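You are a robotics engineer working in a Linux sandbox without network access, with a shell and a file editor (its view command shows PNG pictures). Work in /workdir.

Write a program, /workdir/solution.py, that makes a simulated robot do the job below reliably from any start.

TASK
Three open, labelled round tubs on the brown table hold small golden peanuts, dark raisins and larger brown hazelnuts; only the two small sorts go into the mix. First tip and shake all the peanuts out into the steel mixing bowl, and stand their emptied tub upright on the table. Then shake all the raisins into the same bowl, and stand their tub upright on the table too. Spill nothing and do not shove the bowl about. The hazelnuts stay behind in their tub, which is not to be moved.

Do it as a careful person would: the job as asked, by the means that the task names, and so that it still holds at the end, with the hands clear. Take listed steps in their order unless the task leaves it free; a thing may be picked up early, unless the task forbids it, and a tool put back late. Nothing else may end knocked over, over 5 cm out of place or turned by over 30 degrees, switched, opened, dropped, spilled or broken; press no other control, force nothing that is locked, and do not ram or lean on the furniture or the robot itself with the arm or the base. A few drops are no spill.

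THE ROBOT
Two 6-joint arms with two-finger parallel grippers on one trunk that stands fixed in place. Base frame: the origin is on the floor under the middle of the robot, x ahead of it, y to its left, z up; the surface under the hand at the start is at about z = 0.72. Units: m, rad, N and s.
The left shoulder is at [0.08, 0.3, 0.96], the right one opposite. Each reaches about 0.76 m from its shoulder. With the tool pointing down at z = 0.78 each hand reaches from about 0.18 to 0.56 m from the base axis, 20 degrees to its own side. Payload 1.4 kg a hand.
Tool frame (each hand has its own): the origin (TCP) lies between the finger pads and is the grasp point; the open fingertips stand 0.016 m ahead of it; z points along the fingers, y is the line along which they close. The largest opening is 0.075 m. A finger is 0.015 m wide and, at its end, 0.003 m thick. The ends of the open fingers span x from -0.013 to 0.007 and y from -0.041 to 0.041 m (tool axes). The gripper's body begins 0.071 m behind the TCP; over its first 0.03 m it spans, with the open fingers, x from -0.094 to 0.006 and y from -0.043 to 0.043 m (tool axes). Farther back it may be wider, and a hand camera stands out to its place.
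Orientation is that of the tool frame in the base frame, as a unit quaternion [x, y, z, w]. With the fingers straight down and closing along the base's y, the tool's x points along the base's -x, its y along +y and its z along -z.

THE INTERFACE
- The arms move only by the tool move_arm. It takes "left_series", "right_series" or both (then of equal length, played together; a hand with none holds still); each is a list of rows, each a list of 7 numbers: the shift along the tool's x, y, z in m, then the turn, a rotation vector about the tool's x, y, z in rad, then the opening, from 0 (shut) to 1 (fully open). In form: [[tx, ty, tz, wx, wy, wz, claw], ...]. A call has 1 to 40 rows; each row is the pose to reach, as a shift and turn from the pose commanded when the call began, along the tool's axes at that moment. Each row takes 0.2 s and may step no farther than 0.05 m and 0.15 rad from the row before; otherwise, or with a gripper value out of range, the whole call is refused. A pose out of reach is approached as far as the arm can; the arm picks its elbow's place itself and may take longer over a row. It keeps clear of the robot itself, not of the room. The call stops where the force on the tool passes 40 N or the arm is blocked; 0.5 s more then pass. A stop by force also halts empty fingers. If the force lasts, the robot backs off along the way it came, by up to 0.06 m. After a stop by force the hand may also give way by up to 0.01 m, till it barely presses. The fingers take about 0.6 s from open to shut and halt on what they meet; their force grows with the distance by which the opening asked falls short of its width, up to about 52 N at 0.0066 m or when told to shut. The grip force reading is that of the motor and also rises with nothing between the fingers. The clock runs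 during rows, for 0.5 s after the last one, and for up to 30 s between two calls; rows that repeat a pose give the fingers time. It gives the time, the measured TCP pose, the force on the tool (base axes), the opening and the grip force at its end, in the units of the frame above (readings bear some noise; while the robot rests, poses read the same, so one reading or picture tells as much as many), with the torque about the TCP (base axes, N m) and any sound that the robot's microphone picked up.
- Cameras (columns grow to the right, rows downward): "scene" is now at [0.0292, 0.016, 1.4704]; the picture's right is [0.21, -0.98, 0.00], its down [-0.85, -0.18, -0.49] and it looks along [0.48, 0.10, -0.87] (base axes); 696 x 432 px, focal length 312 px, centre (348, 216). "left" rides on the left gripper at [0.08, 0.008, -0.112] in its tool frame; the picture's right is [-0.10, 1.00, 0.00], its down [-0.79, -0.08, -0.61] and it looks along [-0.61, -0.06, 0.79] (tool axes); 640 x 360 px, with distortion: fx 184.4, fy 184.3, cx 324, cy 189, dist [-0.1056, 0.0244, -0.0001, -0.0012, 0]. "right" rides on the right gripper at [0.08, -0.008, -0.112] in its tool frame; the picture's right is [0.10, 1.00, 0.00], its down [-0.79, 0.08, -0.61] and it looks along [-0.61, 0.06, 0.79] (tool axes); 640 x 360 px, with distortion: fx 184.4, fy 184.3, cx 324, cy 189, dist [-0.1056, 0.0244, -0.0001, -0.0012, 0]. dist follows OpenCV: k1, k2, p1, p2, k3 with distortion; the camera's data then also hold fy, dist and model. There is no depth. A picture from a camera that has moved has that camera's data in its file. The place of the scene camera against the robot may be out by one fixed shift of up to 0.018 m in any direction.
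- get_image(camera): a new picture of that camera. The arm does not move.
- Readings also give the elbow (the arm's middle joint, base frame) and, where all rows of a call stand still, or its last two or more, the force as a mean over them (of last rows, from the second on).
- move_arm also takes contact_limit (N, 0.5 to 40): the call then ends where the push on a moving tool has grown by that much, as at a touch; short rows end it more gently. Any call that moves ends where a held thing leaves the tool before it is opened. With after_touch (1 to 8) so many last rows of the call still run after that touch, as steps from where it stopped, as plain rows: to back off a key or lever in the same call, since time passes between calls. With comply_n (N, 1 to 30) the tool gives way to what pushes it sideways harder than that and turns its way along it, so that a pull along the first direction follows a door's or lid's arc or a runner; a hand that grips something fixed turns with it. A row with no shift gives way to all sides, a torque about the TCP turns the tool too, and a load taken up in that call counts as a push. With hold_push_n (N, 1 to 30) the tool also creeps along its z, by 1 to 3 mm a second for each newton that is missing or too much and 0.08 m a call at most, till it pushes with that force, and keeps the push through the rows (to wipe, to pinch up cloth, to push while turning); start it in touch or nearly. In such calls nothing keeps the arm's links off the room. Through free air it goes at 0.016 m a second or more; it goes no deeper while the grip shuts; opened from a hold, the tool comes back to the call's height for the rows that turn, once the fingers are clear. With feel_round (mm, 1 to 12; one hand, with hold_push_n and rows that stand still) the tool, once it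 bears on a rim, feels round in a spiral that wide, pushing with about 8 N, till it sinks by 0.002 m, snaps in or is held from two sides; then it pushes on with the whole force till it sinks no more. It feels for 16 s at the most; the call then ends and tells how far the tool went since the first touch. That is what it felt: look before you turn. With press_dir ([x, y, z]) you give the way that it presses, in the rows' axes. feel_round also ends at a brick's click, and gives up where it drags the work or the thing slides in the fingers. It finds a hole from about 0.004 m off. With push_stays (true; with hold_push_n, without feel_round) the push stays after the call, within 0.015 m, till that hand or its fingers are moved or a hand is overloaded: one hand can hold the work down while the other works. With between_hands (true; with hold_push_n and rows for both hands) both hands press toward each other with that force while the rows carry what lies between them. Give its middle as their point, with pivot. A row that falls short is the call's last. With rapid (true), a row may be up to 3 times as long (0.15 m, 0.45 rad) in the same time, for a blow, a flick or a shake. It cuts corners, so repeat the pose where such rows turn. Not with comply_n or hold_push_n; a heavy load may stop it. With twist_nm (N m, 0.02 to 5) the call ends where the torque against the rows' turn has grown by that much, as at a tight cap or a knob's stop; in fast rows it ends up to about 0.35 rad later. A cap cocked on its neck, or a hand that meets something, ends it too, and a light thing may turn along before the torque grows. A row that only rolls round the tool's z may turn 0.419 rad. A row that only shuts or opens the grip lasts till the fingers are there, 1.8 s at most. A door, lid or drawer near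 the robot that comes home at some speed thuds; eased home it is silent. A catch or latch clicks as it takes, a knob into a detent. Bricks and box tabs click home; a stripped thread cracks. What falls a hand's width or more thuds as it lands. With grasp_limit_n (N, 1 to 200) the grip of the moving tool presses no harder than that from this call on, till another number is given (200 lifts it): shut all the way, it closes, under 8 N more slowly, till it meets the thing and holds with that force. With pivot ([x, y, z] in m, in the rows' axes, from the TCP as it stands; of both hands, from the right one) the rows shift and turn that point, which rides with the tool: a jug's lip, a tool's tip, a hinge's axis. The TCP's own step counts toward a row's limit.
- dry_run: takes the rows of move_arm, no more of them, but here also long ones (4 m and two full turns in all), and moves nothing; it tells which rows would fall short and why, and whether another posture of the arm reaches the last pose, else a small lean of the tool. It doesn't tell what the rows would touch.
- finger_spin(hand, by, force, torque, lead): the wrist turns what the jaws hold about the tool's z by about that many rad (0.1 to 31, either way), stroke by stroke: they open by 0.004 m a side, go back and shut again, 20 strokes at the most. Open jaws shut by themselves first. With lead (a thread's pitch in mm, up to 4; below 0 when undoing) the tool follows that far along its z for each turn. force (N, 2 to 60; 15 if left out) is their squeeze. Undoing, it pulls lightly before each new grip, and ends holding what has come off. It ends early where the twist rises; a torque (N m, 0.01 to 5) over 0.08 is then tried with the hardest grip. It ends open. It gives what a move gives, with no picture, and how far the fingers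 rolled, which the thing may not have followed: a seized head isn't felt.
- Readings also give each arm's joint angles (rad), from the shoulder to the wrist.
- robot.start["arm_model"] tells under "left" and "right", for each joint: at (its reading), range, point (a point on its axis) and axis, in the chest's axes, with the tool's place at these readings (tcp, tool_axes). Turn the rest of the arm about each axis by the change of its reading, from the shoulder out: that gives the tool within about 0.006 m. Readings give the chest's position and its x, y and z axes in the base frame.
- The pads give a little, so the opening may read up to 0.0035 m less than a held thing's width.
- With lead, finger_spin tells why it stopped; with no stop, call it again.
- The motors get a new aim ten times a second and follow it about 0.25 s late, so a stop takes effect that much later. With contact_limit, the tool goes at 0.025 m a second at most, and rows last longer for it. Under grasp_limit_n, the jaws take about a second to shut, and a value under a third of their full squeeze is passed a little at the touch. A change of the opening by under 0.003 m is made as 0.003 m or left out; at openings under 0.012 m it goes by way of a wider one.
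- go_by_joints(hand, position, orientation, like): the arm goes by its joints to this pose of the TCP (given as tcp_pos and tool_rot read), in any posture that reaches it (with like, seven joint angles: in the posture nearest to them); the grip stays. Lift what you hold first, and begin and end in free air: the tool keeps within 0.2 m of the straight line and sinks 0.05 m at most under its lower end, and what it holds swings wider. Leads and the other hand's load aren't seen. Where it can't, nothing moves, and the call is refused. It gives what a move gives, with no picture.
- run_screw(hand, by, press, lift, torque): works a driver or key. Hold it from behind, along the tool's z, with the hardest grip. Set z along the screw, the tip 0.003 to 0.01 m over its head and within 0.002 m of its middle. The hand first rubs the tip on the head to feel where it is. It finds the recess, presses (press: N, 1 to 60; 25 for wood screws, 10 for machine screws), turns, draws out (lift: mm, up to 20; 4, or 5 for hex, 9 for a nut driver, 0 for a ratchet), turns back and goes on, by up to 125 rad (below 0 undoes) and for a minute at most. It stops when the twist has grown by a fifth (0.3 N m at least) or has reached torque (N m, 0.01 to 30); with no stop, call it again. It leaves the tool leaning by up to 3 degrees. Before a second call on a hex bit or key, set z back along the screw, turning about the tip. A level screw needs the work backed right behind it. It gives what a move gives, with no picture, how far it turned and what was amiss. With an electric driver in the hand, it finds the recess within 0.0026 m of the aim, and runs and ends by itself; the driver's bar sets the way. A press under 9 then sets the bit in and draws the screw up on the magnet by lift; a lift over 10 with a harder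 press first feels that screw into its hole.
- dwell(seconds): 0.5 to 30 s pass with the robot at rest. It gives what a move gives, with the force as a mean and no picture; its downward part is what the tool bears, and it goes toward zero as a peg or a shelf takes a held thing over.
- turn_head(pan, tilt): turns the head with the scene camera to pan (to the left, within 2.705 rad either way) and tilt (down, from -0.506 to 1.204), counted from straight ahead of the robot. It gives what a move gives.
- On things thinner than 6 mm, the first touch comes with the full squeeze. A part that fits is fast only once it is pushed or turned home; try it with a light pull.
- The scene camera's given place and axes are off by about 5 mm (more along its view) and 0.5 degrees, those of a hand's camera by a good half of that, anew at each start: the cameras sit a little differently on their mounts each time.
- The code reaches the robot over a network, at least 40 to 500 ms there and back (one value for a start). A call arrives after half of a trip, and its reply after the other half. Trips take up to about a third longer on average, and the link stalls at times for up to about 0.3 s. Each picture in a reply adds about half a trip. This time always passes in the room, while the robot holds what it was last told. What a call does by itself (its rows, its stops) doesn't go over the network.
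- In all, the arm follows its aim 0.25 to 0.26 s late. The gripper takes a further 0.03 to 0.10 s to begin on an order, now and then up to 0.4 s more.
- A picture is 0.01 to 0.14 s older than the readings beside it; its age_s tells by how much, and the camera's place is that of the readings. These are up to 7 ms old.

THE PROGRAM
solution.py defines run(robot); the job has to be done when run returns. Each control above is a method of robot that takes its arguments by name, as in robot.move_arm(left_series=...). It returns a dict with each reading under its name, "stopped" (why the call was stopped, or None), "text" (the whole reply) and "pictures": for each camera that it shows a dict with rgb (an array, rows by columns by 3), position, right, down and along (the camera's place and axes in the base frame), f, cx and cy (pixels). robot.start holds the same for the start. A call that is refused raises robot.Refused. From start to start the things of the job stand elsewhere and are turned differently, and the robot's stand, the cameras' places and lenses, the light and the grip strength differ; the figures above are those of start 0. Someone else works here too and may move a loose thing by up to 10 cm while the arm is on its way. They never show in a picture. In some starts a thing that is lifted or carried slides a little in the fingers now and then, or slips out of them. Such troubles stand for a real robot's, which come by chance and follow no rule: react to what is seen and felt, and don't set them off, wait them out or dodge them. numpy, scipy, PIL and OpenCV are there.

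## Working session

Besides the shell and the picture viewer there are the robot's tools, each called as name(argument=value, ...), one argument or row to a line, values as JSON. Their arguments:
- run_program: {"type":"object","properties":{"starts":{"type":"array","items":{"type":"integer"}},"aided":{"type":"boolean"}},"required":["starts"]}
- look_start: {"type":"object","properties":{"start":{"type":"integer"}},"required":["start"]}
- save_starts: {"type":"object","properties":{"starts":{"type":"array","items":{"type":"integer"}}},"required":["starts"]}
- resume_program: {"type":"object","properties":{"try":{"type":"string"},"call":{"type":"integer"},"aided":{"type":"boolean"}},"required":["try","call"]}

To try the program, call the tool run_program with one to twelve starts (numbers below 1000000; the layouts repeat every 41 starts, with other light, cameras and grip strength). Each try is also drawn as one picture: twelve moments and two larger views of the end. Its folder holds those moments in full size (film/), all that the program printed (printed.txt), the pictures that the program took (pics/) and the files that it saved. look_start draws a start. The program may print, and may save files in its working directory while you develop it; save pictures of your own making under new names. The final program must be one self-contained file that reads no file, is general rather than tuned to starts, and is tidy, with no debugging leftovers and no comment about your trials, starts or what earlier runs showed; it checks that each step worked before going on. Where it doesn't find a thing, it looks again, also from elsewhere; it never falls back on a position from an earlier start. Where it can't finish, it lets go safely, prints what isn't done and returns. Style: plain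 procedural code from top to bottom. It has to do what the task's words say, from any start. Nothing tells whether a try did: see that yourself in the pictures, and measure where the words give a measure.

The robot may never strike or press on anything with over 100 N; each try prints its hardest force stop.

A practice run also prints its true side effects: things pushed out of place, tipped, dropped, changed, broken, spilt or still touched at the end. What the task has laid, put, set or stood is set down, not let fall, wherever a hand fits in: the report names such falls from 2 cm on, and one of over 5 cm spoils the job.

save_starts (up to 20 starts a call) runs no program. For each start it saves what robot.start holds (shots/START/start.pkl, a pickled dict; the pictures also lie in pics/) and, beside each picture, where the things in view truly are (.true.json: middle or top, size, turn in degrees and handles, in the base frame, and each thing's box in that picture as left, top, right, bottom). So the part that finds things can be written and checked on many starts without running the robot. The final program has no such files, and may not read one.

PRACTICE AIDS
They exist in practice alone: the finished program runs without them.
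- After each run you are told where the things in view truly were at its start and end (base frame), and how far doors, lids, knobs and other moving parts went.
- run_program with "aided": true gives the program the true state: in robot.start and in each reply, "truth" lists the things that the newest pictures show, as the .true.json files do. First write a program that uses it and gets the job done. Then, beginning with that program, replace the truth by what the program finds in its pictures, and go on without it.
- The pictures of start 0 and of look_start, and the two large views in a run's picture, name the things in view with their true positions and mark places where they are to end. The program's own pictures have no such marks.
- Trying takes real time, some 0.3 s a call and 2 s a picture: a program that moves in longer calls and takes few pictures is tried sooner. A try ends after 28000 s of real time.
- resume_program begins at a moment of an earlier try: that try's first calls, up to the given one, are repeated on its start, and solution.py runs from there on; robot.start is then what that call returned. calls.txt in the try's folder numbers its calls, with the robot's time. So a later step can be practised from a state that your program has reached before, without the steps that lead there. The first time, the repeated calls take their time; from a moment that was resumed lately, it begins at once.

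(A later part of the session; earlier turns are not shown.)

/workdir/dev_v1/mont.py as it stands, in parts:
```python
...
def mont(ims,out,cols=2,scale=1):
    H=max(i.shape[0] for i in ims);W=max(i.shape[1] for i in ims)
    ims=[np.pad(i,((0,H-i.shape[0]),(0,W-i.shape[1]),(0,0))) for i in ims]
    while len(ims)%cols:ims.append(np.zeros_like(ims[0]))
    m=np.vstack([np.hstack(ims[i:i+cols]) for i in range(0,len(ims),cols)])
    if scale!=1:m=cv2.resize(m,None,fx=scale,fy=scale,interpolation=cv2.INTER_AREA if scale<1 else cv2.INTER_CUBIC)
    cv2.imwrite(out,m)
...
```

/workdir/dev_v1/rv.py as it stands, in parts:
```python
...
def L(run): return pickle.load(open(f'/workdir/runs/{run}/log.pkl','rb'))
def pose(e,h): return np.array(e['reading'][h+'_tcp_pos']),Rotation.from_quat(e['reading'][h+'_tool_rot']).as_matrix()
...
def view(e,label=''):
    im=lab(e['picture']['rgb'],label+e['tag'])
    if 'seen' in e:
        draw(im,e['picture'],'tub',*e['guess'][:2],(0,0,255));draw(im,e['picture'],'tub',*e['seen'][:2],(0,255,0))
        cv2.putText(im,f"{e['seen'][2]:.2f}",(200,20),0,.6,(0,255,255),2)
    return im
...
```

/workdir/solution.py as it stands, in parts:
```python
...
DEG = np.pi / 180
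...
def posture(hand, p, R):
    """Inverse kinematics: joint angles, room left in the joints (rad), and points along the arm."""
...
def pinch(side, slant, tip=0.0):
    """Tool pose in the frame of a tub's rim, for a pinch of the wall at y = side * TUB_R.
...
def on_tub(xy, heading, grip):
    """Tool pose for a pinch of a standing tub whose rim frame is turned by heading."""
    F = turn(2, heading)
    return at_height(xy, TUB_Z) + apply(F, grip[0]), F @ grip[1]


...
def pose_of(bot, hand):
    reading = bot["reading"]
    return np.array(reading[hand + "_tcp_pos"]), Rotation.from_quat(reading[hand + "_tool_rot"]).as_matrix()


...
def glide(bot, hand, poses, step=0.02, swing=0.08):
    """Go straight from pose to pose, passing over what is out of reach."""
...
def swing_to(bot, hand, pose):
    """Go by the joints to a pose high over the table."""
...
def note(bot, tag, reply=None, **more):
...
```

View /workdir/dev/m0.png

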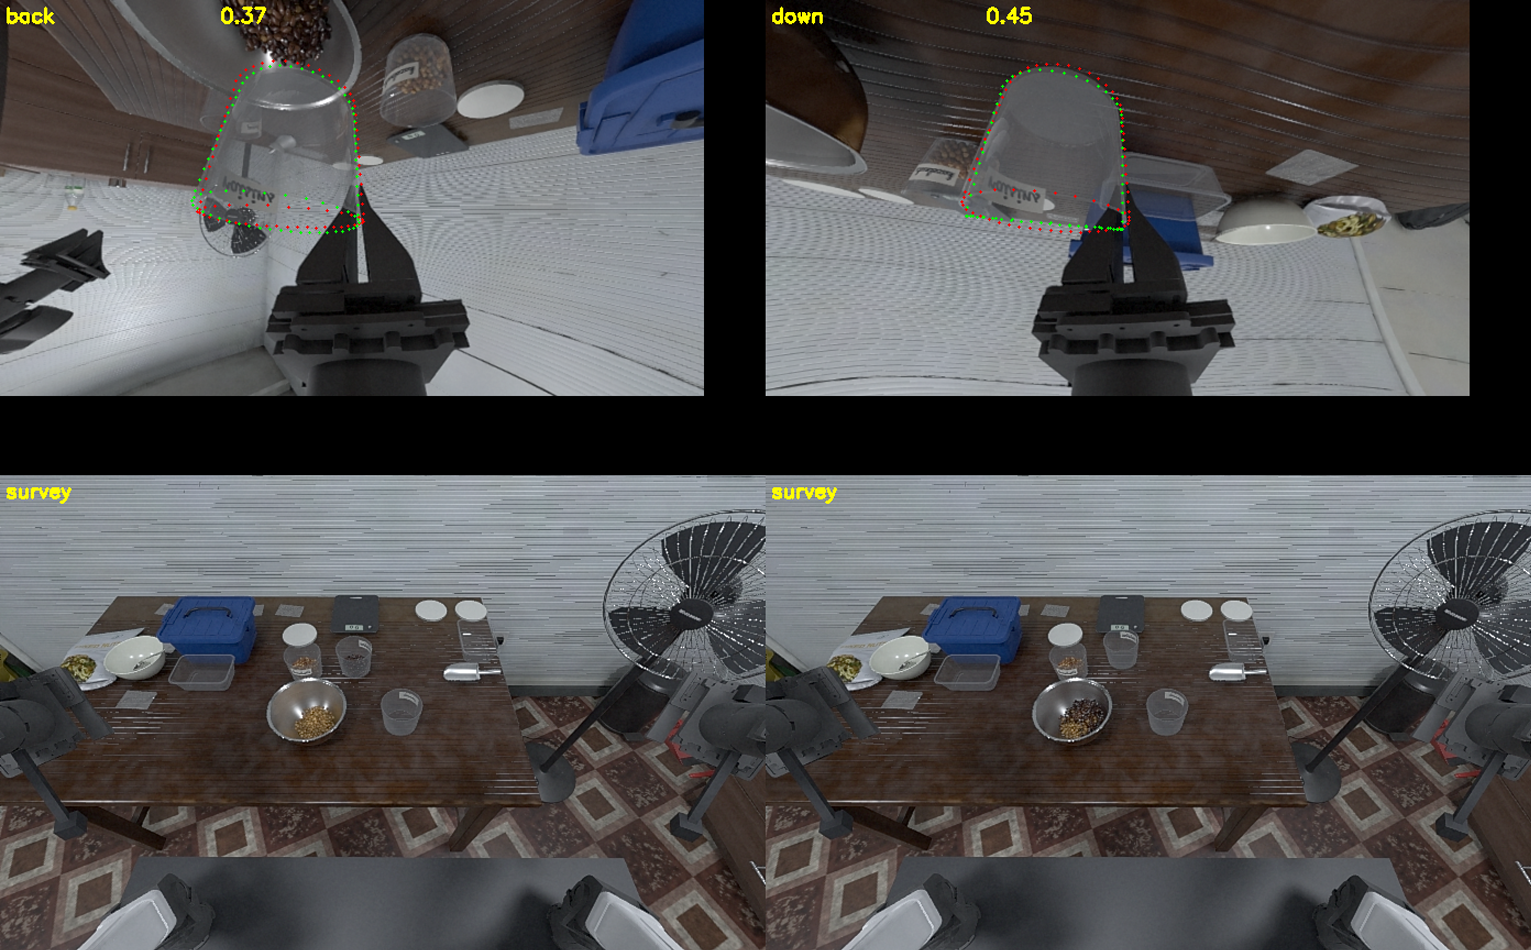

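```bash
cd /workdir; cat runs/011_start26/printed.txt; python3 - <<'E'
exec(open('/workdir/dev/rv.py').read().split("if __name__")[0])
for run in ('011_start26','010_start26'):
  last=None
  for e in L(run):
    for t in e.get('truth') or []:
        if t['name'].startswith('steel'):
            k=(t['centre'],t['yaw'])
            if k!=last: print(run,e['reading']['t'],e['tag'],k,t['tilt'])
            last=k
E
python3 dev/rv.py 011_start26 | head -48 | cut -c1-170
```

```text
  error [-0.028 -0.005] now [0.    0.002] shift [-0.028 -0.005]
Starting over: the tub is not where it was seen
peanuts right 1 slant 54 tip 0 heading 16 6.9
  place [0.42 0.13] 7.3
raisins left 1 slant 54 tip 16 heading 24 6.7
  place [0.62 0.04] 2.1
raisins right 1 slant 54 tip 0 heading 44 1.5
  place [0.59 0.01] 1.2
011_start26 6.5 survey ([0.547, -0.189, 0.77], 41.0) 0
011_start26 53.5 lift ([0.544, -0.192, 0.771], 45.0) 1
011_start26 64.3 watch ([0.544, -0.192, 0.77], 46.0) 0
010_start26 6.5 survey ([0.547, -0.189, 0.77], 41.0) 0
   1.2 move l dp[-1  1 -5] dR[0 1 0] F[-5  1 -3] gap 0.0749 0.0 
   2.6 joints l dp[ 0  0 -1] dR[0 0 0] F[3 1 4] gap 0.0749 0.0 
   3.8 move r dp[ 0 -1 -5] dR[0 1 0] F[-2  0 -2] gap 0.0749 0.0 
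   5.2 joints r dp[ 1 -1  1] dR[ 0  0 -1] F[ 2 -1  4] gap 0.0749 0.1 
  11.5 joints r dp[0 4 7] dR[ 1 -1  0] F[-5 -1  0] gap 0.0749 0.0 
  13.1 move r dp[-2 -4 -1] dR[0 0 0] F[-11  -6   0] gap 0.0641 0.1 
       == look s0.66 inhand [ -4 -62 116] ax [ 0.05 -0.37 -0.93] dguess [-28  -5  -6] true pea tilt 0 z[0.72, 0.808] err [ -8 -13  -6] seen tilt 4
  17.0 move r dp[  2  -4 -17] dR[-1  2  0] F[-2 -2 -3] gap 0.0641 0.0 
  18.6 joints r dp[ 0 -2  2] dR[-1  0  0] F[ 2 -2  5] gap 0.0641 0.1 
  27.9 joints r dp[-3  1 -4] dR[0 1 1] F[2 2 1] gap 0.0641 0.1 
  29.6 move r dp[2 1 9] dR[ 0 -1  0] F[-14  -6  -2] gap 0.0641 0.1 
       == look s0.52 inhand [-22 -46 132] ax [-0.56 -0.08 -0.83] dguess [ 2  6 -4] true pea tilt 0 z[0.72, 0.808] err [-10  -7  -4] seen tilt 2
  35.9 move r dp[0 0 2] dR[0 0 0] F[-10  -5   1] gap 0.0641 0.1 
       == hover s0.40 inhand [ 38 -41  27] ax [-0.82 -0.08 -0.56] dguess [ 7  5 -5] true pea tilt 0 z[0.72, 0.808] err [-3 -3 -9] seen tilt 2
  38.5 move r dp[ 2 -1 -6] dR[0 0 0] F[ 8  4 -2] gap 0.0641 0.0 
  39.2 move r dp[ 1  0 -3] dR[0 0 0] F[1 0 1] gap 0.0641 0.0 
  40.0 move r dp[-1 -2  1] dR[0 0 0] F[ 4  2 -2] gap 0.0641 0.0 
       == in s0.35 inhand [-14 -49 -13] ax [-0.81 -0.11 -0.57] dguess [7 1 1] true pea tilt 0 z[0.72, 0.808] err [ 5 -1 -8] seen tilt 2
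  52.1 move r dp[5 2 7] dR[ 1 -1  0] F[1 0 1] gap 0.0096 50.5 
       == shut true pea tilt 2 z[0.719, 0.811]
  53.5 move r dp[6 3 6] dR[ 1 -2  0] F[-1  0 -2] gap 0.0089 47.8 
       == lift s0.38 inhand [ -5 -46 -20] ax [-0.81 -0.1  -0.57] dguess [-4  1 -5] true pea tilt 2 z[0.72, 0.811] err [20  6 20] seen tilt 1
  57.3 move r dp[-15  -6 -68] dR[-4 10  0] F[ 6  2 -7] gap 0.0084 4.2 
  59.3 move r dp[-4 -1 12] dR[ 1 -1  0] F[-2 -1 -6] gap 0.0053 50.6 
  60.6 move r dp[ 2  0 21] dR[ 1 -1  0] F[-13  -6  -5] gap 0.0048 50.8 
  61.6 move r dp[ 0  1 -7] dR[0 1 0] F[ 8  4 -2] gap 0.005 51.1 
  64.3 move r dp[ 3  2 -6] dR[ 1 -1  1] F[-6 -7 -5] gap 0.0048 50.7 
  70.4 move r dp[-2 -1  6] dR[-1 -1  0] F[-3  0 -3] gap 0.0043 51.0 
       == half s0.32 inhand [-10 -49  -9] ax [-0.8  -0.05 -0.6 ] dguess [ 9 -2 -7] true pea tilt 37 z[0.838, 0.996] err [-8 -4  9] seen tilt 41
  78.7 move r dp[ 9  6 18] dR[ 1 -3 -1] F[-7  2  1] gap 0.0043 51.1 
       == tipped true pea tilt 111 z[0.851, 0.994]
  79.6 move r dp[ 0 -3  2] dR[ 0 -1  0] F[-2  2  1] gap 0.0043 50.9 
  83.2 move r dp[ 1 -2 -9] dR[0 1 0] F[ 6 -3 -1] gap 0.0043 50.9 
       == shaken true pea tilt 110 z[0.839, 0.986]
  89.6 move r dp[-3  2  9] dR[ 1 -1  0] F[-4 -4 -1] gap 0.0043 50.7 
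       == back s0.30 inhand [ -1 -47  -2] ax [-0.6  -0.06 -0.8 ] dguess [  1   0 -11] true pea tilt 17 z[0.86, 0.989] err [ 3 -2 -4] seen tilt 18
 100.2 move r dp[-1 -3 -5] dR[-1  0  0] F[ -7 -11  -4] gap 0.0043 51.0 
 101.9 move r dp[2 2 4] dR[0 0 0] F[4 5 1] gap 0.0043 50.6 
       == down s0.44 inhand [ -1 -51  -2] ax [-0.6  -0.11 -0.79] dguess [ 1 -1  0] true pea tilt 0 z[0.768, 0.857] err [  1 -11  -4] seen tilt 3
 104.1 move r dp[0 0 0] dR[0 0 0] F[1 0 2] gap 0.0043 51.4 
 105.3 move r dp[0 1 1] dR[0 0 0] F[1 1 1] gap 0.0043 50.7 
       == lower true pea tilt 3 z[0.735, 0.83]
 106.6 move r dp[-1 -1  0] dR[0 0 0] F[0 0 0] gap 0.0043 50.5 
       == lower true pea tilt 3 z[0.727, 0.822]
 107.8 move r dp[-1 -1  0] dR[0 0 0] F[-4 -4  3] gap 0.0043 50.8 
       == lower true pea tilt 3 z[0.718, 0.814]
 109.0 move r dp[3 4 8] dR[ 1 -1  0] F[-3 -4  5] gap 0.0043 50.5 
       == lower true pea tilt 3 z[0.719, 0.815]Exception ignored on flushing sys.stdout:
BrokenPipeError: [Errno 32] Broken pipe
```

```bash
cd /workdir; python3 - <<'E'
exec(open('/workdir/dev/rv.py').read().split("if __name__")[0])
log=L('011_start26');ims=[]
for i,e in enumerate(log):
    r=e['reading'];t=r['t']
    if 39.5<t<62:
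        if 'goal' in e:
            print(t,'goal',e['goal'][0],'meas',pose(e,'right')[0],r['right_joint angles'],{k:v for k,v in r.items() if not k.startswith(('left_','right_','chest','head','text','truth','t'))}, r['right_ft_torque'])
        else: ims.append(view(e)); print('   pic',e['tag'],e['picture']['position'],e['picture']['age_s'],[(t['centre'],t['tilt']) for t in e['truth'] if t['name'] in('tub of peanuts','steel mixing bowl')])
mont(ims,'/workdir/dev/m0.png',3,.8)
E
sed -n 20,36p runs/011_start26/calls.txt
```

```text
40.0 goal [ 0.705 -0.024  0.775] meas [ 0.704 -0.026  0.776] [0.443, 1.545, 0.0, 0.316, 0.356, 1.751, 0.033] {'stopped': None, "right joints allow a turn about the tool's z of": [1.92, -0.175]} [-0.02, 0.06, 0.01]
   pic in [ 0.573 -0.071  0.778] 0.014 [([0.708, -0.07, 0.764], 0), ([0.547, -0.189, 0.77], 0)]
52.1 goal [ 0.704 -0.026  0.776] meas [ 0.708 -0.023  0.784] [0.445, 1.555, 0.0, 0.284, 0.349, 1.754, 0.033] {'stopped': None, "right joints allow a turn about the tool's z of": [1.92, -0.175]} [0.04, 0.07, -0.1]
   pic shut [ 0.578 -0.068  0.782] 0.023 [([0.705, -0.067, 0.765], 2), ([0.547, -0.189, 0.77], 0)]
53.5 goal [ 0.695 -0.029  0.804] meas [ 0.701 -0.026  0.81 ] [0.443, 1.342, 0.0, 0.623, 0.215, 1.752, 0.035] {'stopped': None, "right joints allow a turn about the tool's z of": [1.92, -2.094]} [0.1, -0.27, -0.05]
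   pic lift [ 0.57  -0.072  0.805] 0.028 [([0.681, -0.079, 0.765], 2), ([0.544, -0.192, 0.771], 1)]
57.3 goal [ 0.678 -0.036  0.94 ] meas [ 0.664 -0.043  0.873] [0.445, 1.267, 0.0, 0.405, 0.702, 1.744, 0.037] {'stopped': None, "right joints allow a turn about the tool's z of": [1.92, -2.094]} [0.08, -0.04, -0.01]
59.3 goal [ 0.652 -0.049  0.934] meas [ 0.647 -0.05   0.946] [0.445, 0.817, 0.0, 1.105, 0.23, 1.745, 0.038] {'stopped': None, "right joints allow a turn about the tool's z of": [1.92, -2.094]} [0.15, 0.0, 0.04]
60.6 goal [ 0.678 -0.036  0.94 ] meas [ 0.681 -0.037  0.961] [0.443, 1.065, 0.0, 0.583, 0.508, 1.756, 0.038] {'stopped': None, "right joints allow a turn about the tool's z of": [1.92, -2.094]} [0.15, 0.04, -0.06]
61.6 goal [ 0.686 -0.033  0.943] meas [ 0.685 -0.032  0.936] [0.449, 1.201, 0.0, 0.389, 0.604, 1.756, 0.038] {'stopped': None, "right joints allow a turn about the tool's z of": [1.92, -2.094]} [0.06, 0.24, 0.03]
20 32.4 s get_image
21 35.9 s move_arm
22 36.0 s get_image
23 38.5 s move_arm
24 39.2 s move_arm
25 40.0 s move_arm
26 40.1 s get_image
27 52.1 s move_arm
28 52.2 s get_image
29 53.5 s move_arm
30 53.6 s get_image
31 57.3 s move_arm
32 59.3 s move_arm
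33 60.6 s move_arm
34 61.6 s move_arm
35 64.3 s move_arm
36 64.4 s get_image
```

View /workdir/dev/m0.png

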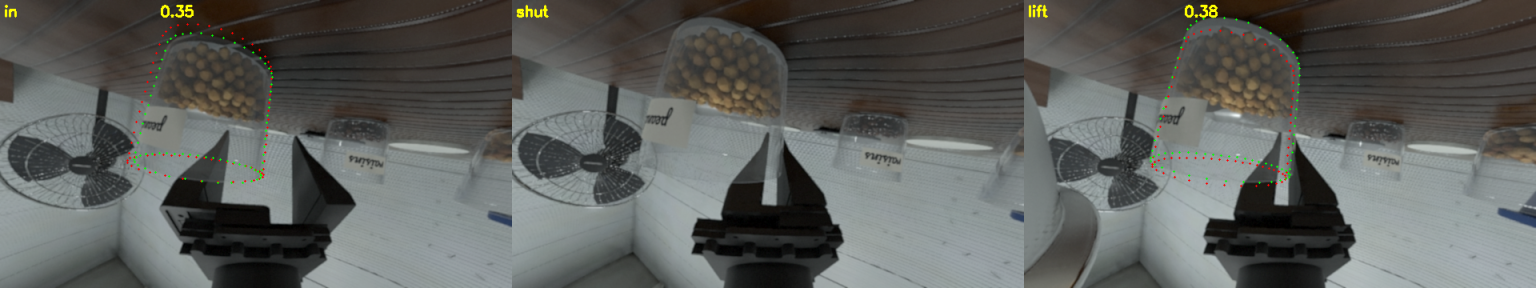

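```bash
cd /workdir; python3 - <<'E'
exec(open('/workdir/dev/rv.py').read().split("if __name__")[0])
log=L('011_start26')
for i,e in enumerate(log):
    r=e['reading'];t=r['t']
    if 53<t<58 and 'goal' in e: print([l for l in r['text'].split('\n') if not l.startswith(('left','chest','head'))])
keys={}
for run in glob.glob('/workdir/runs/01[01]_*'):
    for e in L(run.split('/')[-1]):
        for k,v in e['reading'].items():
            if not k.startswith(('left_','right_','chest','head')): keys.setdefault(k,str(v)[:200])
for k,v in keys.items():
    if k not in('text','truth'):print(k,':',v)
E
```

```text
['t: 53.5', 'right_tcp_pos: [0.7012, -0.0265, 0.8098]', 'right_tool_rot: [-0.138, 0.873, 0.031, 0.467]', 'right_ft_force: [-1.1, -0.5, -1.6]', 'right_ft_torque: [0.1, -0.27, -0.05]', 'right_finger_gap: 0.0089', 'right_gripper_force: 47.8', 'right_joint angles: [0.443, 1.342, 0.0, 0.623, 0.215, 1.752, 0.035]', 'right_elbow: [0.3098, -0.1809, 1.0201]', "right joints allow a turn about the tool's z of: [1.92, -2.094]"]
['t: 57.3', 'right_tcp_pos: [0.6636, -0.0425, 0.8725]', 'right_tool_rot: [-0.155, 0.911, 0.011, 0.382]', 'right_ft_force: [5.5, 2.4, -6.6]', 'right_ft_torque: [0.08, -0.04, -0.01]', 'right_finger_gap: 0.0084', 'right_gripper_force: 4.2', 'right_joint angles: [0.445, 1.267, 0.0, 0.405, 0.702, 1.744, 0.037]', 'right_elbow: [0.3048, -0.1829, 1.0391]', "right joints allow a turn about the tool's z of: [1.92, -2.094]"]
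stopped : None
t : 1.2
left joints allow a turn about the tool's z of : [2.094, -2.094]
right joints allow a turn about the tool's z of : [2.094, -2.094]
right hand out of reach, approached as far as the arm can : row 1 (row 1: the arm is stretched; short by 0.008 m and 0.017 rad)
left hand out of reach, approached as far as the arm can : row 1 (row 1: the arm would meet the robot's body; short by 0.024 m and 0.0 rad)
stops so far : 1
stopped in row 2 (left hand) : the arm was blocked; the commanded pose is now the measured one
stopped in row 1 (left hand) : the arm was blocked; the commanded pose is now the measured one
stopped in row 4 (left hand) : the arm was blocked; the commanded pose is now the measured one
stopped in row 5 (left hand) : the arm was blocked; the commanded pose is now the measured one
the left wrist leant on something, up to 4 N : 
```

```bash
cd /workdir; cat > dev/e5.py <<'E'
def run(robot):
    np.set_printoptions(precision=3,suppress=True,linewidth=200)
    hand='right'
    r=robot.dwell(seconds=.5)
    bot={"robot":robot,"reading":r,"gap":{"left":.075,"right":0.0},"log":[]}
    def show(tag):
        g=robot.get_image(camera=hand);r=bot['reading']
        print(tag,r['t'],pose_of(bot,hand)[0],r['right_joint angles'],r['right_ft_force'],r['right_finger_gap'],r['right_gripper_force'],[(t['centre'],t['tilt']) for t in g['truth'] if t['name'] in('tub of peanuts','steel mixing bowl')],[k for k in r if 'leant' in k or 'reach' in k])
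    show('start')
    p,R=pose_of(bot,hand)
    glide(bot,hand,[(np.array([.695,-.029,.804]),R)],.008)
    show('lift')
    for _ in range(2):
        bot['reading']=robot.dwell(seconds=.5);show('dwell')
    for z in (.82,.84,.86,.88,.90,.92,.94):
        glide(bot,hand,[(np.array([.68,-.036,z]),R)],.008)
        show('up')
    robot.get_image(camera='scene')
E
python3 - <<'E'
s=''.join(open(f'/workdir/dev/p_{n}.py').read() for n in('head','plan','see','do'))
s+='\ndef note(*a,**k):pass\n'+open('/workdir/dev/e5.py').read()
open('/workdir/solution.py','w').write(s)
E
```

```text
(no output)
```

resume_program(
  try="011_start26",
  call=27,
  aided=true,
)

```text
start 26: the program crashed; ended at 64 s after 17 calls; force stops 0; side effects: none; picture: runs/012_start26/film.png
truly, at the start (base frame, m): tub of peanuts middle [0.709, -0.07, 0.764], turned -39.0 degrees; steel mixing bowl middle [0.547, -0.189, 0.77], turned 41.0 degrees; brown table top [0.564, 0.253, 0.72], turned -45.0 degrees; tub of raisins middle [0.74, 0.157, 0.764], turned -62.0 degrees; clear tub middle [0.397, 0.381, 0.747], turned -45.0 degrees; storage box lid middle [0.503, 0.488, 0.843], turned -45.0 degrees; right box latch middle [0.592, 0.399, 0.835], turned to 0.0 degrees (shut 0.0, open 80.0); tub of hazelnuts middle [0.583, 0.238, 0.764], turned -45.0 degrees; storage box middle [0.503, 0.488, 0.78], turned -45.0 degrees; storage box handle middle [0.523, 0.507, 0.849], turned to -0.0 degrees (shut 0.0, open 180.0); left box latch middle [0.415, 0.576, 0.835], turned to 0.0 degrees (shut 0.0, open 80.0); spoon middle [0.3, 0.542, 0.769], turned 139.0 degrees; bowl middle [0.276, 0.564, 0.756], turned -45.0 degrees; hazelnuts tub lid middle [0.721, 0.354, 0.724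], turned -45.0 degrees; small zip bag middle [0.383, 0.64, 0.722]; small zip bag middle [0.376, 0.648, 0.725]
truly, at the end (base frame, m): tub of peanuts middle [0.692, -0.034, 0.764], turned -16.0 degrees; steel mixing bowl middle [0.544, -0.193, 0.77], turned 47.0 degrees; brown table top [0.564, 0.253, 0.72], turned -45.0 degrees; tub of raisins middle [0.74, 0.157, 0.764], turned -62.0 degrees; left box latch middle [0.415, 0.576, 0.835], turned to 0.0 degrees (shut 0.0, open 80.0); storage box lid middle [0.503, 0.488, 0.843], turned -45.0 degrees; storage box handle middle [0.523, 0.507, 0.849], turned to -0.0 degrees (shut 0.0, open 180.0); tub of hazelnuts middle [0.583, 0.238, 0.764], turned -45.0 degrees; spoon middle [0.3, 0.542, 0.769], turned 139.0 degrees; bowl middle [0.276, 0.564, 0.756], turned -45.0 degrees; flour scoop middle [0.943, -0.137, 0.736], turned -45.0 degrees; clear tub middle [0.397, 0.381, 0.747], turned -45.0 degrees; small zip bag middle [0.204, 0.464, 0.722]; storage box middle [0.503, 0.488, 0.78], turned -45.0 degrees; kitchen scale tare button middle [0.911, 0.197, 0.739], slid to -0.0 (shut 0.0, open 0.002); right box latch middle [0.592, 0.399, 0.835], turned to 0.0 degrees (shut 0.0, open 80.0)
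truly, parts that move: right box latch turns from 0 (shut) to 80 (open) degrees: 0 at the start, 0 to 0 on the way, 0 at the end; storage box handle turns from 0 (shut) to 180 (open) degrees: -0 at the start, -0 to -0 on the way, -0 at the end; left box latch turns from 0 (shut) to 80 (open) degrees: 0 at the start, 0 to 0 on the way, 0 at the end; kitchen scale tare button slides from 0 (shut) to 2 (open) mm: -0 at the start, -0 to -0 on the way, -0 at the end
start 53.1 [ 0.707 -0.024  0.779] [0.445, 1.552, 0.0, 0.302, 0.344, 1.754, 0.033] [-0.4, -0.8, -0.6] 0.0096 50.3 [([0.705, -0.067, 0.765], 2), ([0.547, -0.189, 0.77], 0)] []
lift 54.6 [ 0.7   -0.027  0.812] [0.445, 1.311, 0.0, 0.682, 0.173, 1.754, 0.037] [1.0, 1.4, -0.6] 0.0096 50.5 [([0.677, -0.081, 0.765], 1), ([0.543, -0.193, 0.771], 1)] []
dwell 55.7 [ 0.681 -0.035  0.787] [0.445, 1.306, 0.0, 0.73, 0.236, 1.751, 0.038] [-15.2, -7.7, -1.9] 0.0072 51.1 [([0.683, -0.08, 0.767], 1), ([0.544, -0.195, 0.771], 2)] []
dwell 56.9 [ 0.684 -0.034  0.792] [0.445, 1.306, 0.0, 0.714, 0.237, 1.751, 0.04] [-14.4, -7.2, -0.7] 0.0074 51.0 [([0.686, -0.078, 0.772], 0), ([0.544, -0.193, 0.77], 0)] []
up 58.3 [ 0.675 -0.038  0.796] [0.445, 1.215, 0.0, 0.892, 0.134, 1.749, 0.04] [2.4, 2.1, -4.3] 0.0074 51.1 [([0.678, -0.082, 0.774], 1), ([0.544, -0.193, 0.77], 0)] []
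up 60.1 [ 0.679 -0.036  0.838] [0.445, 1.138, 0.0, 0.902, 0.155, 1.752, 0.037] [13.4, 6.3, -4.1] 0.0074 50.7 [([0.683, -0.08, 0.816], 4), ([0.544, -0.193, 0.77], 0)] []
up 61.4 [ 0.679 -0.036  0.857] [0.447, 1.119, 0.0, 0.86, 0.222, 1.752, 0.035] [-0.8, -0.6, -4.2] 0.0074 50.7 [([0.683, -0.08, 0.835], 3), ([0.544, -0.193, 0.77], 0)] []
up 62.6 [ 0.678 -0.036  0.88 ] [0.447, 1.096, 0.0, 0.813, 0.293, 1.759, 0.035] [-0.9, -0.9, -4.4] 0.0074 51.2 [([0.682, -0.082, 0.858], 3), ([0.544, -0.193, 0.77], 0)] []
Traceback (most recent call last):
  File "solution.py", line 1064, in run
    glide(bot,hand,[(np.array([.68,-.036,z]),R)],.008)
    ~~~~~^^^^^^^^^^^^^^^^^^^^^^^^^^^^^^^^^^^^^^^^^^^^^
  File "solution.py", line 677, in glide
    raise Hitch("the tub is not in the fingers")
<run_path>.Hitch: the tub is not in the fingers
```

```bash
cd /workdir; cat > dev/e6.py <<'E'
def run(robot):
    np.set_printoptions(precision=3,suppress=True,linewidth=200)
    hand='left'
    bot={"robot":robot,"reading":robot.start,"gap":{"left":.075,"right":0.075},"log":[]}
    R=on_tub(np.array([.7,.3]),20*DEG,pinch(1,50*DEG,20*DEG))[1]
    def at(el,z):
        xs=np.arange(.5,.85,.0002);P=np.stack([xs,.3+0*xs,z+0*xs],-1)
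        q=posture(hand,P,np.broadcast_to(R,(len(xs),3,3)))[0]
        return P[np.argmin(abs(q[:,2]-el)+(q[:,2]<.25))],R
    def show(tag):
        r=bot['reading'];m=pose_of(bot,hand);qc=posture(hand,*aim)[0];j=np.array(r['left_joint angles'])[[1,3,4]]
        print(tag.ljust(12),r['t'],'m-cmd',((m[0]-aim[0])*1000).round().astype(int),'qc',qc[1:4].round(2),'dq',((j-qc[1:4])*1000).round().astype(int),r['stopped'] or '',*[k for k in r if 'leant' in k or 'reach' in k])
    aim=at(1.0,.95);swing_to(bot,hand,aim);show('joints')
    def go(path,tag):
        nonlocal aim
        rows=[[*aim[1].T@(p-aim[0]),0,0,0,1] for p,_ in path]
        bot['reading']=robot.move_arm(left_series=np.array(rows).tolist());aim=path[-1];show(tag)
        for _ in range(2):
            bot['reading']=robot.dwell(seconds=.5);show('   dwell')
    for n in (2,12):
        for e0,e1 in((1.0,.45),(.45,.8),(.8,.35),(.35,1.0)):
            go([at(e,.95) for e in np.linspace(e0,e1,n+1)[1:]],f'n{n} {e1}')
    go([at(e,.95) for e in np.linspace(1,.5,13)[1:]],'out')
    for z0,z1 in((.95,.9),(.9,.93),(.93,.92),(.92,.95)):
        go([at(.5,z) for z in np.linspace(z0,z1,6)[1:]],f'z {z1}')
E
cat > dev/exp.py <<'E'
import sys
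s=''.join(open(f'/workdir/dev/p_{n}.py').read() for n in('head','plan','see','do'))
s+='\ndef note(*a,**k):pass\n'+open(f'/workdir/dev/{sys.argv[1]}.py').read()
open('/workdir/solution.py','w').write(s)
E
python3 dev/exp.py e6
```

```text
(no output)
```

run_program(
  starts=[24],
  aided=true,
)

```text
start 24: the program ran to its end; ended at 55 s after 40 calls; force stops 0; side effects: none; picture: runs/013_start24/film.png
truly, at the start (base frame, m): tub of peanuts middle [0.777, 0.041, 0.764], turned -4.0 degrees; steel mixing bowl middle [0.491, 0.102, 0.77], turned 143.0 degrees; brown table top [0.778, 0.38, 0.72], turned -90.0 degrees; tub of raisins middle [0.766, 0.193, 0.764], turned -122.0 degrees; tub of hazelnuts middle [0.78, 0.377, 0.764], turned -90.0 degrees; flour scoop middle [0.77, -0.143, 0.736], turned -90.0 degrees
truly, at the end (base frame, m): tub of peanuts middle [0.777, 0.041, 0.764], turned -4.0 degrees; steel mixing bowl middle [0.491, 0.102, 0.77], turned 143.0 degrees; brown table top [0.778, 0.38, 0.72], turned -90.0 degrees; tub of raisins middle [0.766, 0.193, 0.764], turned -122.0 degrees; tub of hazelnuts middle [0.78, 0.377, 0.764], turned -90.0 degrees; right box latch middle [0.901, 0.464, 0.835], turned to 0.0 degrees (shut 0.0, open 80.0); hazelnuts tub lid middle [0.96, 0.34, 0.724], turned -90.0 degrees; storage box lid middle [0.901, 0.589, 0.843], turned -90.0 degrees; clear tub middle [0.75, 0.589, 0.747], turned -90.0 degrees; storage box handle middle [0.928, 0.589, 0.849], turned to -0.0 degrees (shut 0.0, open 180.0); storage box middle [0.901, 0.589, 0.78], turned -90.0 degrees; flour scoop middle [0.77, -0.143, 0.736], turned -90.0 degrees; kitchen scale middle [1.07, 0.15, 0.729], turned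 -90.0 degrees
truly, parts that move: right box latch turns from 0 (shut) to 80 (open) degrees: 0 at the start, 0 to 0 on the way, 0 at the end; storage box handle turns from 0 (shut) to 180 (open) degrees: -0 at the start, -0 to -0 on the way, -0 at the end
8.5 m-cmd [-3 -1 -5] qc [1.2  0.35 0.65] dq [-4 17  6] 
   dwell     9.5 m-cmd [ -3   0 -18] qc [1.2  0.35 0.65] dq [ 36 -29  34] 
   dwell     10.6 m-cmd [ -5  -1 -23] qc [1.2  0.35 0.65] dq [ 41 -27  37] 
n2 1.0       11.6 m-cmd [ 1 -1  1] qc [0.86 1.   0.34] dq [ -4   6 -13] 
   dwell     12.7 m-cmd [ 0 -1 12] qc [0.86 1.   0.34] dq [-33  32 -33] 
   dwell     13.8 m-cmd [ 0 -1 13] qc [0.86 1.   0.34] dq [-33  30 -33] 
n12 0.45     16.7 m-cmd [ -4   0 -10] qc [1.15 0.45 0.6 ] dq [12 -3 24] 
   dwell     17.8 m-cmd [ -2   0 -17] qc [1.15 0.45 0.6 ] dq [26 -7 11] 
   dwell     18.9 m-cmd [ -2   0 -20] qc [1.15 0.45 0.6 ] dq [26  2 11] 
n12 0.8      21.9 m-cmd [ 1  0 -5] qc [0.97 0.8  0.43] dq [  5   6 -10] 
   dwell     23.0 m-cmd [ -3   0 -11] qc [0.97 0.8  0.43] dq [ 2 24 -7] 
   dwell     24.1 m-cmd [-1  0 -6] qc [0.97 0.8  0.43] dq [ 2 15 -7] 
n12 0.35     27.2 m-cmd [ -5   1 -27] qc [1.2  0.35 0.65] dq [ 46 -23  37] 
   dwell     28.3 m-cmd [ -1   1 -10] qc [1.2  0.35 0.65] dq [ 23 -18  14] 
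   dwell     29.4 m-cmd [ -1   1 -10] qc [1.2  0.35 0.65] dq [ 23 -18  14] 
n12 1.0      32.9 m-cmd [ 0 -1 19] qc [0.86 1.   0.34] dq [-52  55 -60] stopped in row 12 (left hand): the arm was blocked; the commanded pose is now the measured one
   dwell     34.0 m-cmd [-1 -1  7] qc [0.86 1.   0.34] dq [-31  51 -50] 
   dwell     35.1 m-cmd [-1 -1  6] qc [0.86 1.   0.34] dq [-31  53 -50] 
out          38.0 m-cmd [ 0 -1  8] qc [1.12 0.5  0.57] dq [-43  65 -45] 
   dwell     39.1 m-cmd [ 1 -1 10] qc [1.12 0.5  0.57] dq [-46  71 -54] 
   dwell     40.2 m-cmd [ 1 -1 10] qc [1.12 0.5  0.57] dq [-46  71 -54] 
z 0.9        41.8 m-cmd [ 3  0 17] qc [1.22 0.5  0.47] dq [-32  24 -30] 
   dwell     42.9 m-cmd [ 3  0 16] qc [1.22 0.5  0.47] dq [-32  26 -30] 
   dwell     43.9 m-cmd [ 3  0 16] qc [1.22 0.5  0.47] dq [-32  26 -30] 
z 0.93       45.5 m-cmd [ 2 -1 -6] qc [1.16 0.5  0.53] dq [-18  72 -70] 
   dwell     46.6 m-cmd [ 2 -1 -6] qc [1.16 0.5  0.53] dq [-18  71 -68] 
   dwell     47.7 m-cmd [ 2 -1 -6] qc [1.16 0.5  0.53] dq [-18  71 -68] 
z 0.92       49.3 m-cmd [ 1 -1  6] qc [1.19 0.5  0.51] dq [-17  21 -21] 
   dwell     50.3 m-cmd [ 1 -1  6] qc [1.19 0.5  0.51] dq [-17  21 -21] 
   dwell     51.4 m-cmd [ 1 -1  6] qc [1.19 0.5  0.51] dq [-17  23 -21] 
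z 0.95       53.0 m-cmd [  2  -2 -10] qc [1.12 0.5  0.57] dq [ -8  60 -57] 
   dwell     54.1 m-cmd [ 2 -1 -9] qc [1.12 0.5  0.57] dq [ -9  62 -57] 
   dwell     55.2 m-cmd [ 2 -1 -9] qc [1.12 0.5  0.57] dq [-11  62 -57]
```

```bash
cd /workdir; head -9 runs/013_start24/printed.txt; cat > dev/e6.py <<'E'
def run(robot):
    np.set_printoptions(precision=3,suppress=True,linewidth=200)
    hand='left'
    bot={"robot":robot,"reading":robot.start,"gap":{"left":.075,"right":0.075},"log":[]}
    R=on_tub(np.array([.7,.3]),20*DEG,pinch(1,50*DEG,20*DEG))[1]
    def at(el,z):
        xs=np.arange(.3,.85,.0002);P=np.stack([xs,.3+0*xs,z+0*xs],-1)
        q=posture(hand,P,np.broadcast_to(R,(len(xs),3,3)))[0]
        return P[np.argmin(abs(q[:,2]-el)+(q[:,2]<.25))],R
    out=open('out.txt','w')
    def show():
        r=bot['reading'];m=pose_of(bot,hand);qc=posture(hand,*aim)[0];j=np.array(r['left_joint angles'])[[1,3,4]]
        d=((m[0]-aim[0])*1000).round().astype(int)
        return f"[{d[0]},{d[2]}|{','.join(map(str,((j-qc[1:4])*1000).round().astype(int)))}]"+(' STOP' if r['stopped'] else '')
    def wait(tag):
        o=[show()]
        for s in (.5,.5,1,2,4):
            bot['reading']=robot.dwell(seconds=s);o.append(show())
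        print(tag.ljust(10),*o,file=out,flush=True)
    def jo(p,tag):
        nonlocal aim
        aim=p;swing_to(bot,hand,aim);wait(tag)
    aim=None;jo(at(1.0,.95),'joints')
    def go(path,tag):
        nonlocal aim
        rows=[[*aim[1].T@(p-aim[0]),0,0,0,1] for p,_ in path]
        bot['reading']=robot.move_arm(left_series=np.array(rows).tolist());aim=path[-1];st=bot['reading']['stopped'];wait(tag)
        if st: jo(aim,'resync')
    for n in (3,25):
        for e0,e1 in((1.0,.5),(.5,1.0)):
            go([at(e,.95) for e in np.linspace(e0,e1,n+1)[1:]],f'n{n} {e1}')
    jo(at(.5,.95),'j .5');jo(at(1.,.95),'j 1.');jo(at(.5,.95),'j .5')
    for z0,z1 in((.95,.89),(.89,.92),(.92,.91),(.91,.95)):
        go([at(.5,z) for z in np.linspace(z0,z1,6)[1:]],f'z {z1}')
    jo(at(.5,.89),'j z.89');jo(at(.5,.9),'j z.90')
    jo(at(1.6,.95),'j 1.6')
    for z0,z1 in((.95,.89),(.89,.92),(.92,.91),(.91,.95)):
        go([at(1.6,z) for z in np.linspace(z0,z1,6)[1:]],f'z {z1}')
    go([at(e,.95) for e in np.linspace(1.6,1.1,6)[1:]],f'n5 1.1')
    go([at(e,.95) for e in np.linspace(1.1,1.6,6)[1:]],f'n5 1.6')
E
python3 dev/exp.py e6
```

```text
joints       1.2 m-cmd [-1 -1 10] qc [0.86 1.   0.34] dq [-16 -10  16] 
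n2 0.45      2.2 m-cmd [-3 -1 -7] qc [1.15 0.45 0.6 ] dq [ 3  7 10] 
   dwell     3.2 m-cmd [ -4  -1 -22] qc [1.15 0.45 0.6 ] dq [ 38 -19  31] 
   dwell     4.3 m-cmd [ -1   0 -13] qc [1.15 0.45 0.6 ] dq [ 27 -17  17] 
n2 0.8       5.3 m-cmd [ 2 -1 -1] qc [0.97 0.8  0.43] dq [ 5 -2 -7] 
   dwell     6.4 m-cmd [ 1 -1 14] qc [0.97 0.8  0.43] dq [-30  22 -28] 
   dwell     7.5 m-cmd [ 0 -1 10] qc [0.97 0.8  0.43] dq [-21  13 -14] 
n2 0.35      8.5 m-cmd [-3 -1 -5] qc [1.2  0.35 0.65] dq [-4 17  6] 
   dwell     9.5 m-cmd [ -3   0 -18] qc [1.2  0.35 0.65] dq [ 36 -29  34] 
```

run_program(
  starts=[24,8],
  aided=true,
)

```text
start 24: the program ran to its end; ended at 266 s after 126 calls; force stops 0; side effects: none; picture: runs/014_start24/film.png
truly, at the start (base frame, m): tub of peanuts middle [0.777, 0.041, 0.764], turned -4.0 degrees; steel mixing bowl middle [0.491, 0.102, 0.77], turned 143.0 degrees; brown table top [0.778, 0.38, 0.72], turned -90.0 degrees; tub of raisins middle [0.766, 0.193, 0.764], turned -122.0 degrees; tub of hazelnuts middle [0.78, 0.377, 0.764], turned -90.0 degrees; flour scoop middle [0.77, -0.143, 0.736], turned -90.0 degrees
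truly, at the end (base frame, m): tub of peanuts middle [0.777, 0.041, 0.764], turned -4.0 degrees; steel mixing bowl middle [0.491, 0.102, 0.77], turned 143.0 degrees; brown table top [0.778, 0.38, 0.72], turned -90.0 degrees; tub of raisins middle [0.766, 0.193, 0.764], turned -122.0 degrees; tub of hazelnuts middle [0.78, 0.377, 0.764], turned -90.0 degrees; right box latch middle [0.901, 0.464, 0.835], turned to 0.0 degrees (shut 0.0, open 80.0); clear tub middle [0.75, 0.589, 0.747], turned -90.0 degrees; hazelnuts tub lid middle [0.96, 0.34, 0.724], turned -90.0 degrees; storage box lid middle [0.901, 0.589, 0.843], turned -90.0 degrees; flour scoop middle [0.77, -0.143, 0.736], turned -90.0 degrees; storage box handle middle [0.928, 0.589, 0.849], turned to -0.0 degrees (shut 0.0, open 180.0)
truly, parts that move: right box latch turns from 0 (shut) to 80 (open) degrees: 0 at the start, 0 to 0 on the way, 0 at the end; storage box handle turns from 0 (shut) to 180 (open) degrees: -0 at the start, -0 to -0 on the way, -0 at the end

start 8: the program ran to its end; ended at 281 s after 126 calls; force stops 0; side effects: none; picture: runs/014_start8/film.png
truly, at the start (base frame, m): tub of peanuts middle [0.773, -0.035, 0.764], turned -100.0 degrees; steel mixing bowl middle [0.439, 0.077, 0.77], turned 102.0 degrees; brown table top [0.728, 0.38, 0.72], turned -90.0 degrees; tub of raisins middle [0.687, 0.103, 0.764], turned 178.0 degrees; tub of hazelnuts middle [0.776, 0.32, 0.764], turned -90.0 degrees; flour scoop middle [0.766, -0.2, 0.736], turned -90.0 degrees; clear tub middle [0.7, 0.589, 0.747], turned -90.0 degrees
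truly, at the end (base frame, m): tub of peanuts middle [0.773, -0.035, 0.764], turned -100.0 degrees; steel mixing bowl middle [0.439, 0.077, 0.77], turned 102.0 degrees; brown table top [0.728, 0.38, 0.72], turned -90.0 degrees; tub of raisins middle [0.687, 0.103, 0.764], turned 178.0 degrees; tub of hazelnuts middle [0.776, 0.32, 0.764], turned -90.0 degrees; right box latch middle [0.851, 0.464, 0.835], turned to 0.0 degrees (shut 0.0, open 80.0); clear tub middle [0.7, 0.589, 0.747], turned -90.0 degrees; hazelnuts tub lid middle [0.91, 0.34, 0.724], turned -90.0 degrees; storage box lid middle [0.851, 0.589, 0.843], turned -90.0 degrees; storage box handle middle [0.878, 0.589, 0.849], turned to -0.0 degrees (shut 0.0, open 180.0); storage box middle [0.851, 0.589, 0.78], turned -90.0 degrees; flour scoop middle [0.766, -0.2, 0.736], turned -90.0 degrees
truly, parts that move: right box latch turns from 0 (shut) to 80 (open) degrees: 0 at the start, 0 to 0 on the way, 0 at the end; storage box handle turns from 0 (shut) to 180 (open) degrees: -0 at the start, -0 to -0 on the way, -0 at the end; left box latch turns from 0 (shut) to 80 (open) degrees: 0 at the start, 0 to 0 on the way, 0 at the end
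```

```bash
cd /workdir; cat runs/014_start24/out.txt; echo; cat runs/014_start8/out.txt
```

```text
joints     [-1,10|-16,-10,16] [0,8|-12,-6,6] [0,8|-12,-4,6] [0,8|-12,-4,6] [0,8|-11,-6,6] [0,8|-11,-6,6]
n3 0.5     [-2,-2|6,-11,18] [-2,-13|27,-24,27] [-1,-12|27,-22,18] [-2,-16|27,-11,18] [-2,-16|27,-11,18] [-2,-15|25,-10,18]
n3 1.0     [1,8|-23,29,-36] [-3,3|-24,37,-22] [-3,-2|-16,34,-17] [-1,2|-16,24,-17] [-1,2|-14,24,-17] [-1,3|-14,22,-15]
n25 0.5    [-1,4|-1,-13,13] [-1,-7|22,-27,25] [-1,-7|22,-27,25] [-1,-7|22,-27,25] [-1,-7|22,-25,23] [-1,-7|20,-25,23]
n25 1.0    [0,-9|16,-4,4] [0,-10|16,-4,4] [0,-10|16,-4,4] [0,-9|16,-4,4] [0,-9|16,-3,4] [0,-9|16,-3,4]
j .5       [-2,-3|3,-4,16] [-4,-22|43,-27,37] [-1,-16|36,-27,21] [-2,-19|36,-18,21] [-2,-19|34,-17,20] [-2,-19|34,-17,20]
j 1.       [2,1|-2,8,-19] [0,6|-21,27,-29] [-2,4|-19,25,-15] [0,8|-19,17,-17] [0,8|-19,17,-15] [0,8|-19,15,-15]
j .5       [-3,-4|1,4,13] [-3,-15|29,-20,30] [-1,-12|25,-18,18] [-2,-15|25,-10,18] [-2,-15|24,-8,16] [-3,-15|24,-8,16]
z 0.89     [0,7|-14,7,-2] [-1,3|-16,19,-4] [-1,3|-16,19,-4] [-1,3|-16,18,-4] [-1,3|-16,18,-4] [-1,3|-16,18,-4]
z 0.92     [0,-6|21,-24,13] [1,-5|21,-26,13] [1,-5|21,-26,13] [1,-5|21,-26,13] [1,-5|19,-24,13] [0,-5|19,-24,13]
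z 0.91     [-1,4|-9,0,7] [-1,4|-7,-1,9] [-1,4|-7,-1,9] [-1,4|-7,-1,9] [-1,4|-7,-1,9] [-1,4|-7,-1,7]
z 0.95     [1,-21|52,-32,11] [2,-16|45,-36,11] [2,-16|45,-36,11] [2,-15|45,-36,11] [2,-15|43,-34,11] [2,-15|43,-34,11]
j z.89     [0,10|-19,4,6] [0,9|-19,4,6] [0,9|-19,4,6] [0,9|-19,4,6] [0,9|-17,4,6] [0,9|-17,4,6]
j z.90     [0,-2|3,2,-2] [0,-1|3,2,-2] [0,-1|3,2,-2] [0,-1|3,2,-2] [0,-1|3,2,-2] [0,-1|3,2,-2]
j 1.6      [2,4|-7,9,-24] [-1,9|-25,25,-31] [-3,1|-16,27,-17] [-3,1|-16,27,-17] [-1,5|-16,18,-17] [-1,5|-16,16,-17]
z 0.89     [-1,4|-9,-1,12] [-1,4|-9,-1,12] [-1,4|-9,-1,12] [-1,3|-9,-1,12] [-1,3|-9,-1,12] [-1,3|-7,-1,10]
z 0.92     [0,-9|16,4,-9] [0,-9|16,2,-9] [0,-9|16,2,-9] [0,-9|16,2,-9] [0,-8|16,2,-9] [0,-8|15,2,-9]
z 0.91     [-1,4|-10,0,9] [-1,4|-10,0,9] [-1,4|-10,0,9] [-1,4|-10,0,9] [-1,3|-10,0,9] [-1,3|-10,0,9]
z 0.95     [0,-11|17,7,-8] [0,-11|17,7,-10] [0,-11|17,7,-10] [0,-10|17,7,-10] [0,-10|17,6,-8] [0,-9|17,6,-8]
n5 1.1     [-1,4|-11,9,-6] [-1,4|-11,9,-6] [-1,4|-11,9,-6] [0,4|-11,9,-6] [0,4|-9,7,-6] [0,4|-9,7,-6]
n5 1.6     [2,-6|17,-10,6] [2,-6|17,-10,6] [1,-6|17,-10,6] [1,-6|17,-8,6] [1,-6|17,-8,6] [1,-6|17,-8,4]

joints     [-2,7|-21,20,-12] [-2,7|-21,20,-12] [-1,7|-21,20,-12] [-1,7|-21,20,-12] [-1,7|-21,18,-12] [-1,7|-21,18,-12]
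n3 0.5     [-1,3|-30,53,-34] [0,5|-29,50,-34] [0,5|-29,48,-33] [0,5|-29,48,-33] [0,5|-29,46,-33] [0,5|-27,46,-33]
n3 1.0     [3,-1|16,-25,11] [0,-7|16,-11,11] [0,-7|16,-11,11] [0,-7|16,-11,11] [0,-7|16,-11,11] [0,-7|14,-11,9]
n25 0.5    [1,8|-8,-4,-3] [1,8|-8,-6,-1] [1,8|-8,-6,-1] [1,8|-6,-6,-1] [1,8|-6,-6,-1] [1,7|-6,-6,-1]
n25 1.0    [-1,-9|17,-8,11] [-1,-9|17,-8,11] [-1,-9|17,-6,11] [-1,-9|16,-6,11] [-1,-9|16,-6,11] [-1,-9|16,-6,9]
j .5       [-1,1|-11,22,-10] [0,4|-11,11,-8] [0,5|-11,11,-8] [0,5|-11,11,-8] [0,5|-11,10,-8] [0,5|-11,8,-8]
j 1.       [3,2|9,-22,6] [1,-2|9,-13,6] [1,-2|9,-13,6] [1,-2|9,-13,6] [1,-2|9,-11,6] [1,-2|9,-11,6]
j .5       [-1,1|-16,27,-15] [0,5|-16,18,-12] [0,5|-16,18,-12] [0,5|-16,18,-12] [0,5|-15,17,-12] [0,5|-15,17,-12]
z 0.89     [-2,4|-14,7,10] [-2,4|-14,7,10] [-2,4|-14,7,10] [-2,4|-14,7,10] [-2,4|-14,7,10] [-2,4|-14,7,10]
z 0.92     [0,-14|26,-14,6] [-1,-12|21,-9,6] [-1,-12|21,-9,6] [-1,-12|21,-9,6] [-1,-12|21,-7,6] [-1,-11|19,-7,6]
z 0.91     [1,8|0,-26,16] [1,8|0,-26,16] [1,7|0,-26,16] [1,7|0,-26,16] [1,7|2,-26,16] [1,7|2,-24,16]
z 0.95     [1,-12|24,-8,-1] [1,-12|24,-8,-1] [1,-12|24,-8,-1] [1,-12|24,-8,-1] [1,-12|24,-6,-1] [1,-11|22,-6,-1]
j z.89     [0,8|-14,0,5] [0,8|-14,0,5] [0,8|-14,-2,6] [0,8|-12,-2,6] [0,8|-12,-2,6] [0,8|-12,-3,6]
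j z.90     [0,-8|13,0,-2] [0,-8|13,0,-2] [0,-8|13,0,-2] [0,-8|13,0,-2] [0,-8|13,0,-2] [0,-8|12,0,-2]
j 1.6      [2,-4|15,-15,7] [2,-4|15,-15,7] [2,-4|15,-15,7] [2,-4|15,-13,7] [2,-4|15,-13,7] [2,-4|15,-12,7]
z 0.89     [0,6|-13,-1,7] [0,6|-13,-1,7] [0,6|-13,-1,7] [0,6|-13,-1,7] [0,5|-11,-1,7] [0,5|-11,-1,7]
z 0.92     [1,-8|18,-3,-9] [1,-8|18,-3,-9] [1,-8|18,-3,-9] [1,-8|18,-3,-9] [1,-8|18,-3,-9] [1,-8|18,-3,-9]
z 0.91     [-1,3|-8,-1,9] [-1,3|-8,-1,9] [-1,3|-8,-1,9] [-1,3|-8,-1,9] [-1,3|-6,-1,9] [-1,3|-6,-1,7]
z 0.95     [2,-7|19,-5,-8] [2,-7|19,-5,-8] [2,-7|19,-3,-8] [2,-7|19,-3,-8] [2,-7|19,-3,-8] [2,-7|19,-3,-8]
n5 1.1     [0,5|-13,13,-11] [0,4|-11,11,-11] [0,4|-11,11,-11] [0,4|-11,11,-11] [0,5|-11,9,-11] [0,5|-9,9,-11]
n5 1.6     [0,-8|17,-5,7] [0,-8|17,-5,7] [0,-8|17,-5,7] [0,-8|17,-5,7] [0,-8|17,-3,7] [-1,-8|15,-3,6]
```

```bash
cd /workdir; cat dev/t_depth.py | head -20; python3 dev/t_depth.py '011_*'
```

```text
exec(open('/workdir/dev/rv.py').read().split("if __name__")[0])
rows=[]
for r in sorted(glob.glob('/workdir/runs/'+sys.argv[1]+'_start*')):
    r=r.split('/')[-1];cur=None
    for e in L(r):
        if 'seen' not in e:continue
        h=e['camera'];p,R=pose(e,h);c,a,s=e['seen'];d=(c-p)@a*1000
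        if e['tag']=='in':cur=[np.arcsin(abs(R[2,1]))/DEG-4.5,r[2:],f'in {(c-p)[2]*1000:.0f}'];rows.append(cur)
        elif cur and e['tag'] in('lift','half','down'):
            cur.append(f"{e['tag']} {d:.0f} sl{np.arctan2(-(R.T@a)[0],-(R.T@a)[2])/DEG:.0f} g{e['reading'][h+'_finger_gap']*1000:.1f}")
for c in sorted(rows):print(f'tip {c[0]:3.0f}',' | '.join(c[1:]))
```

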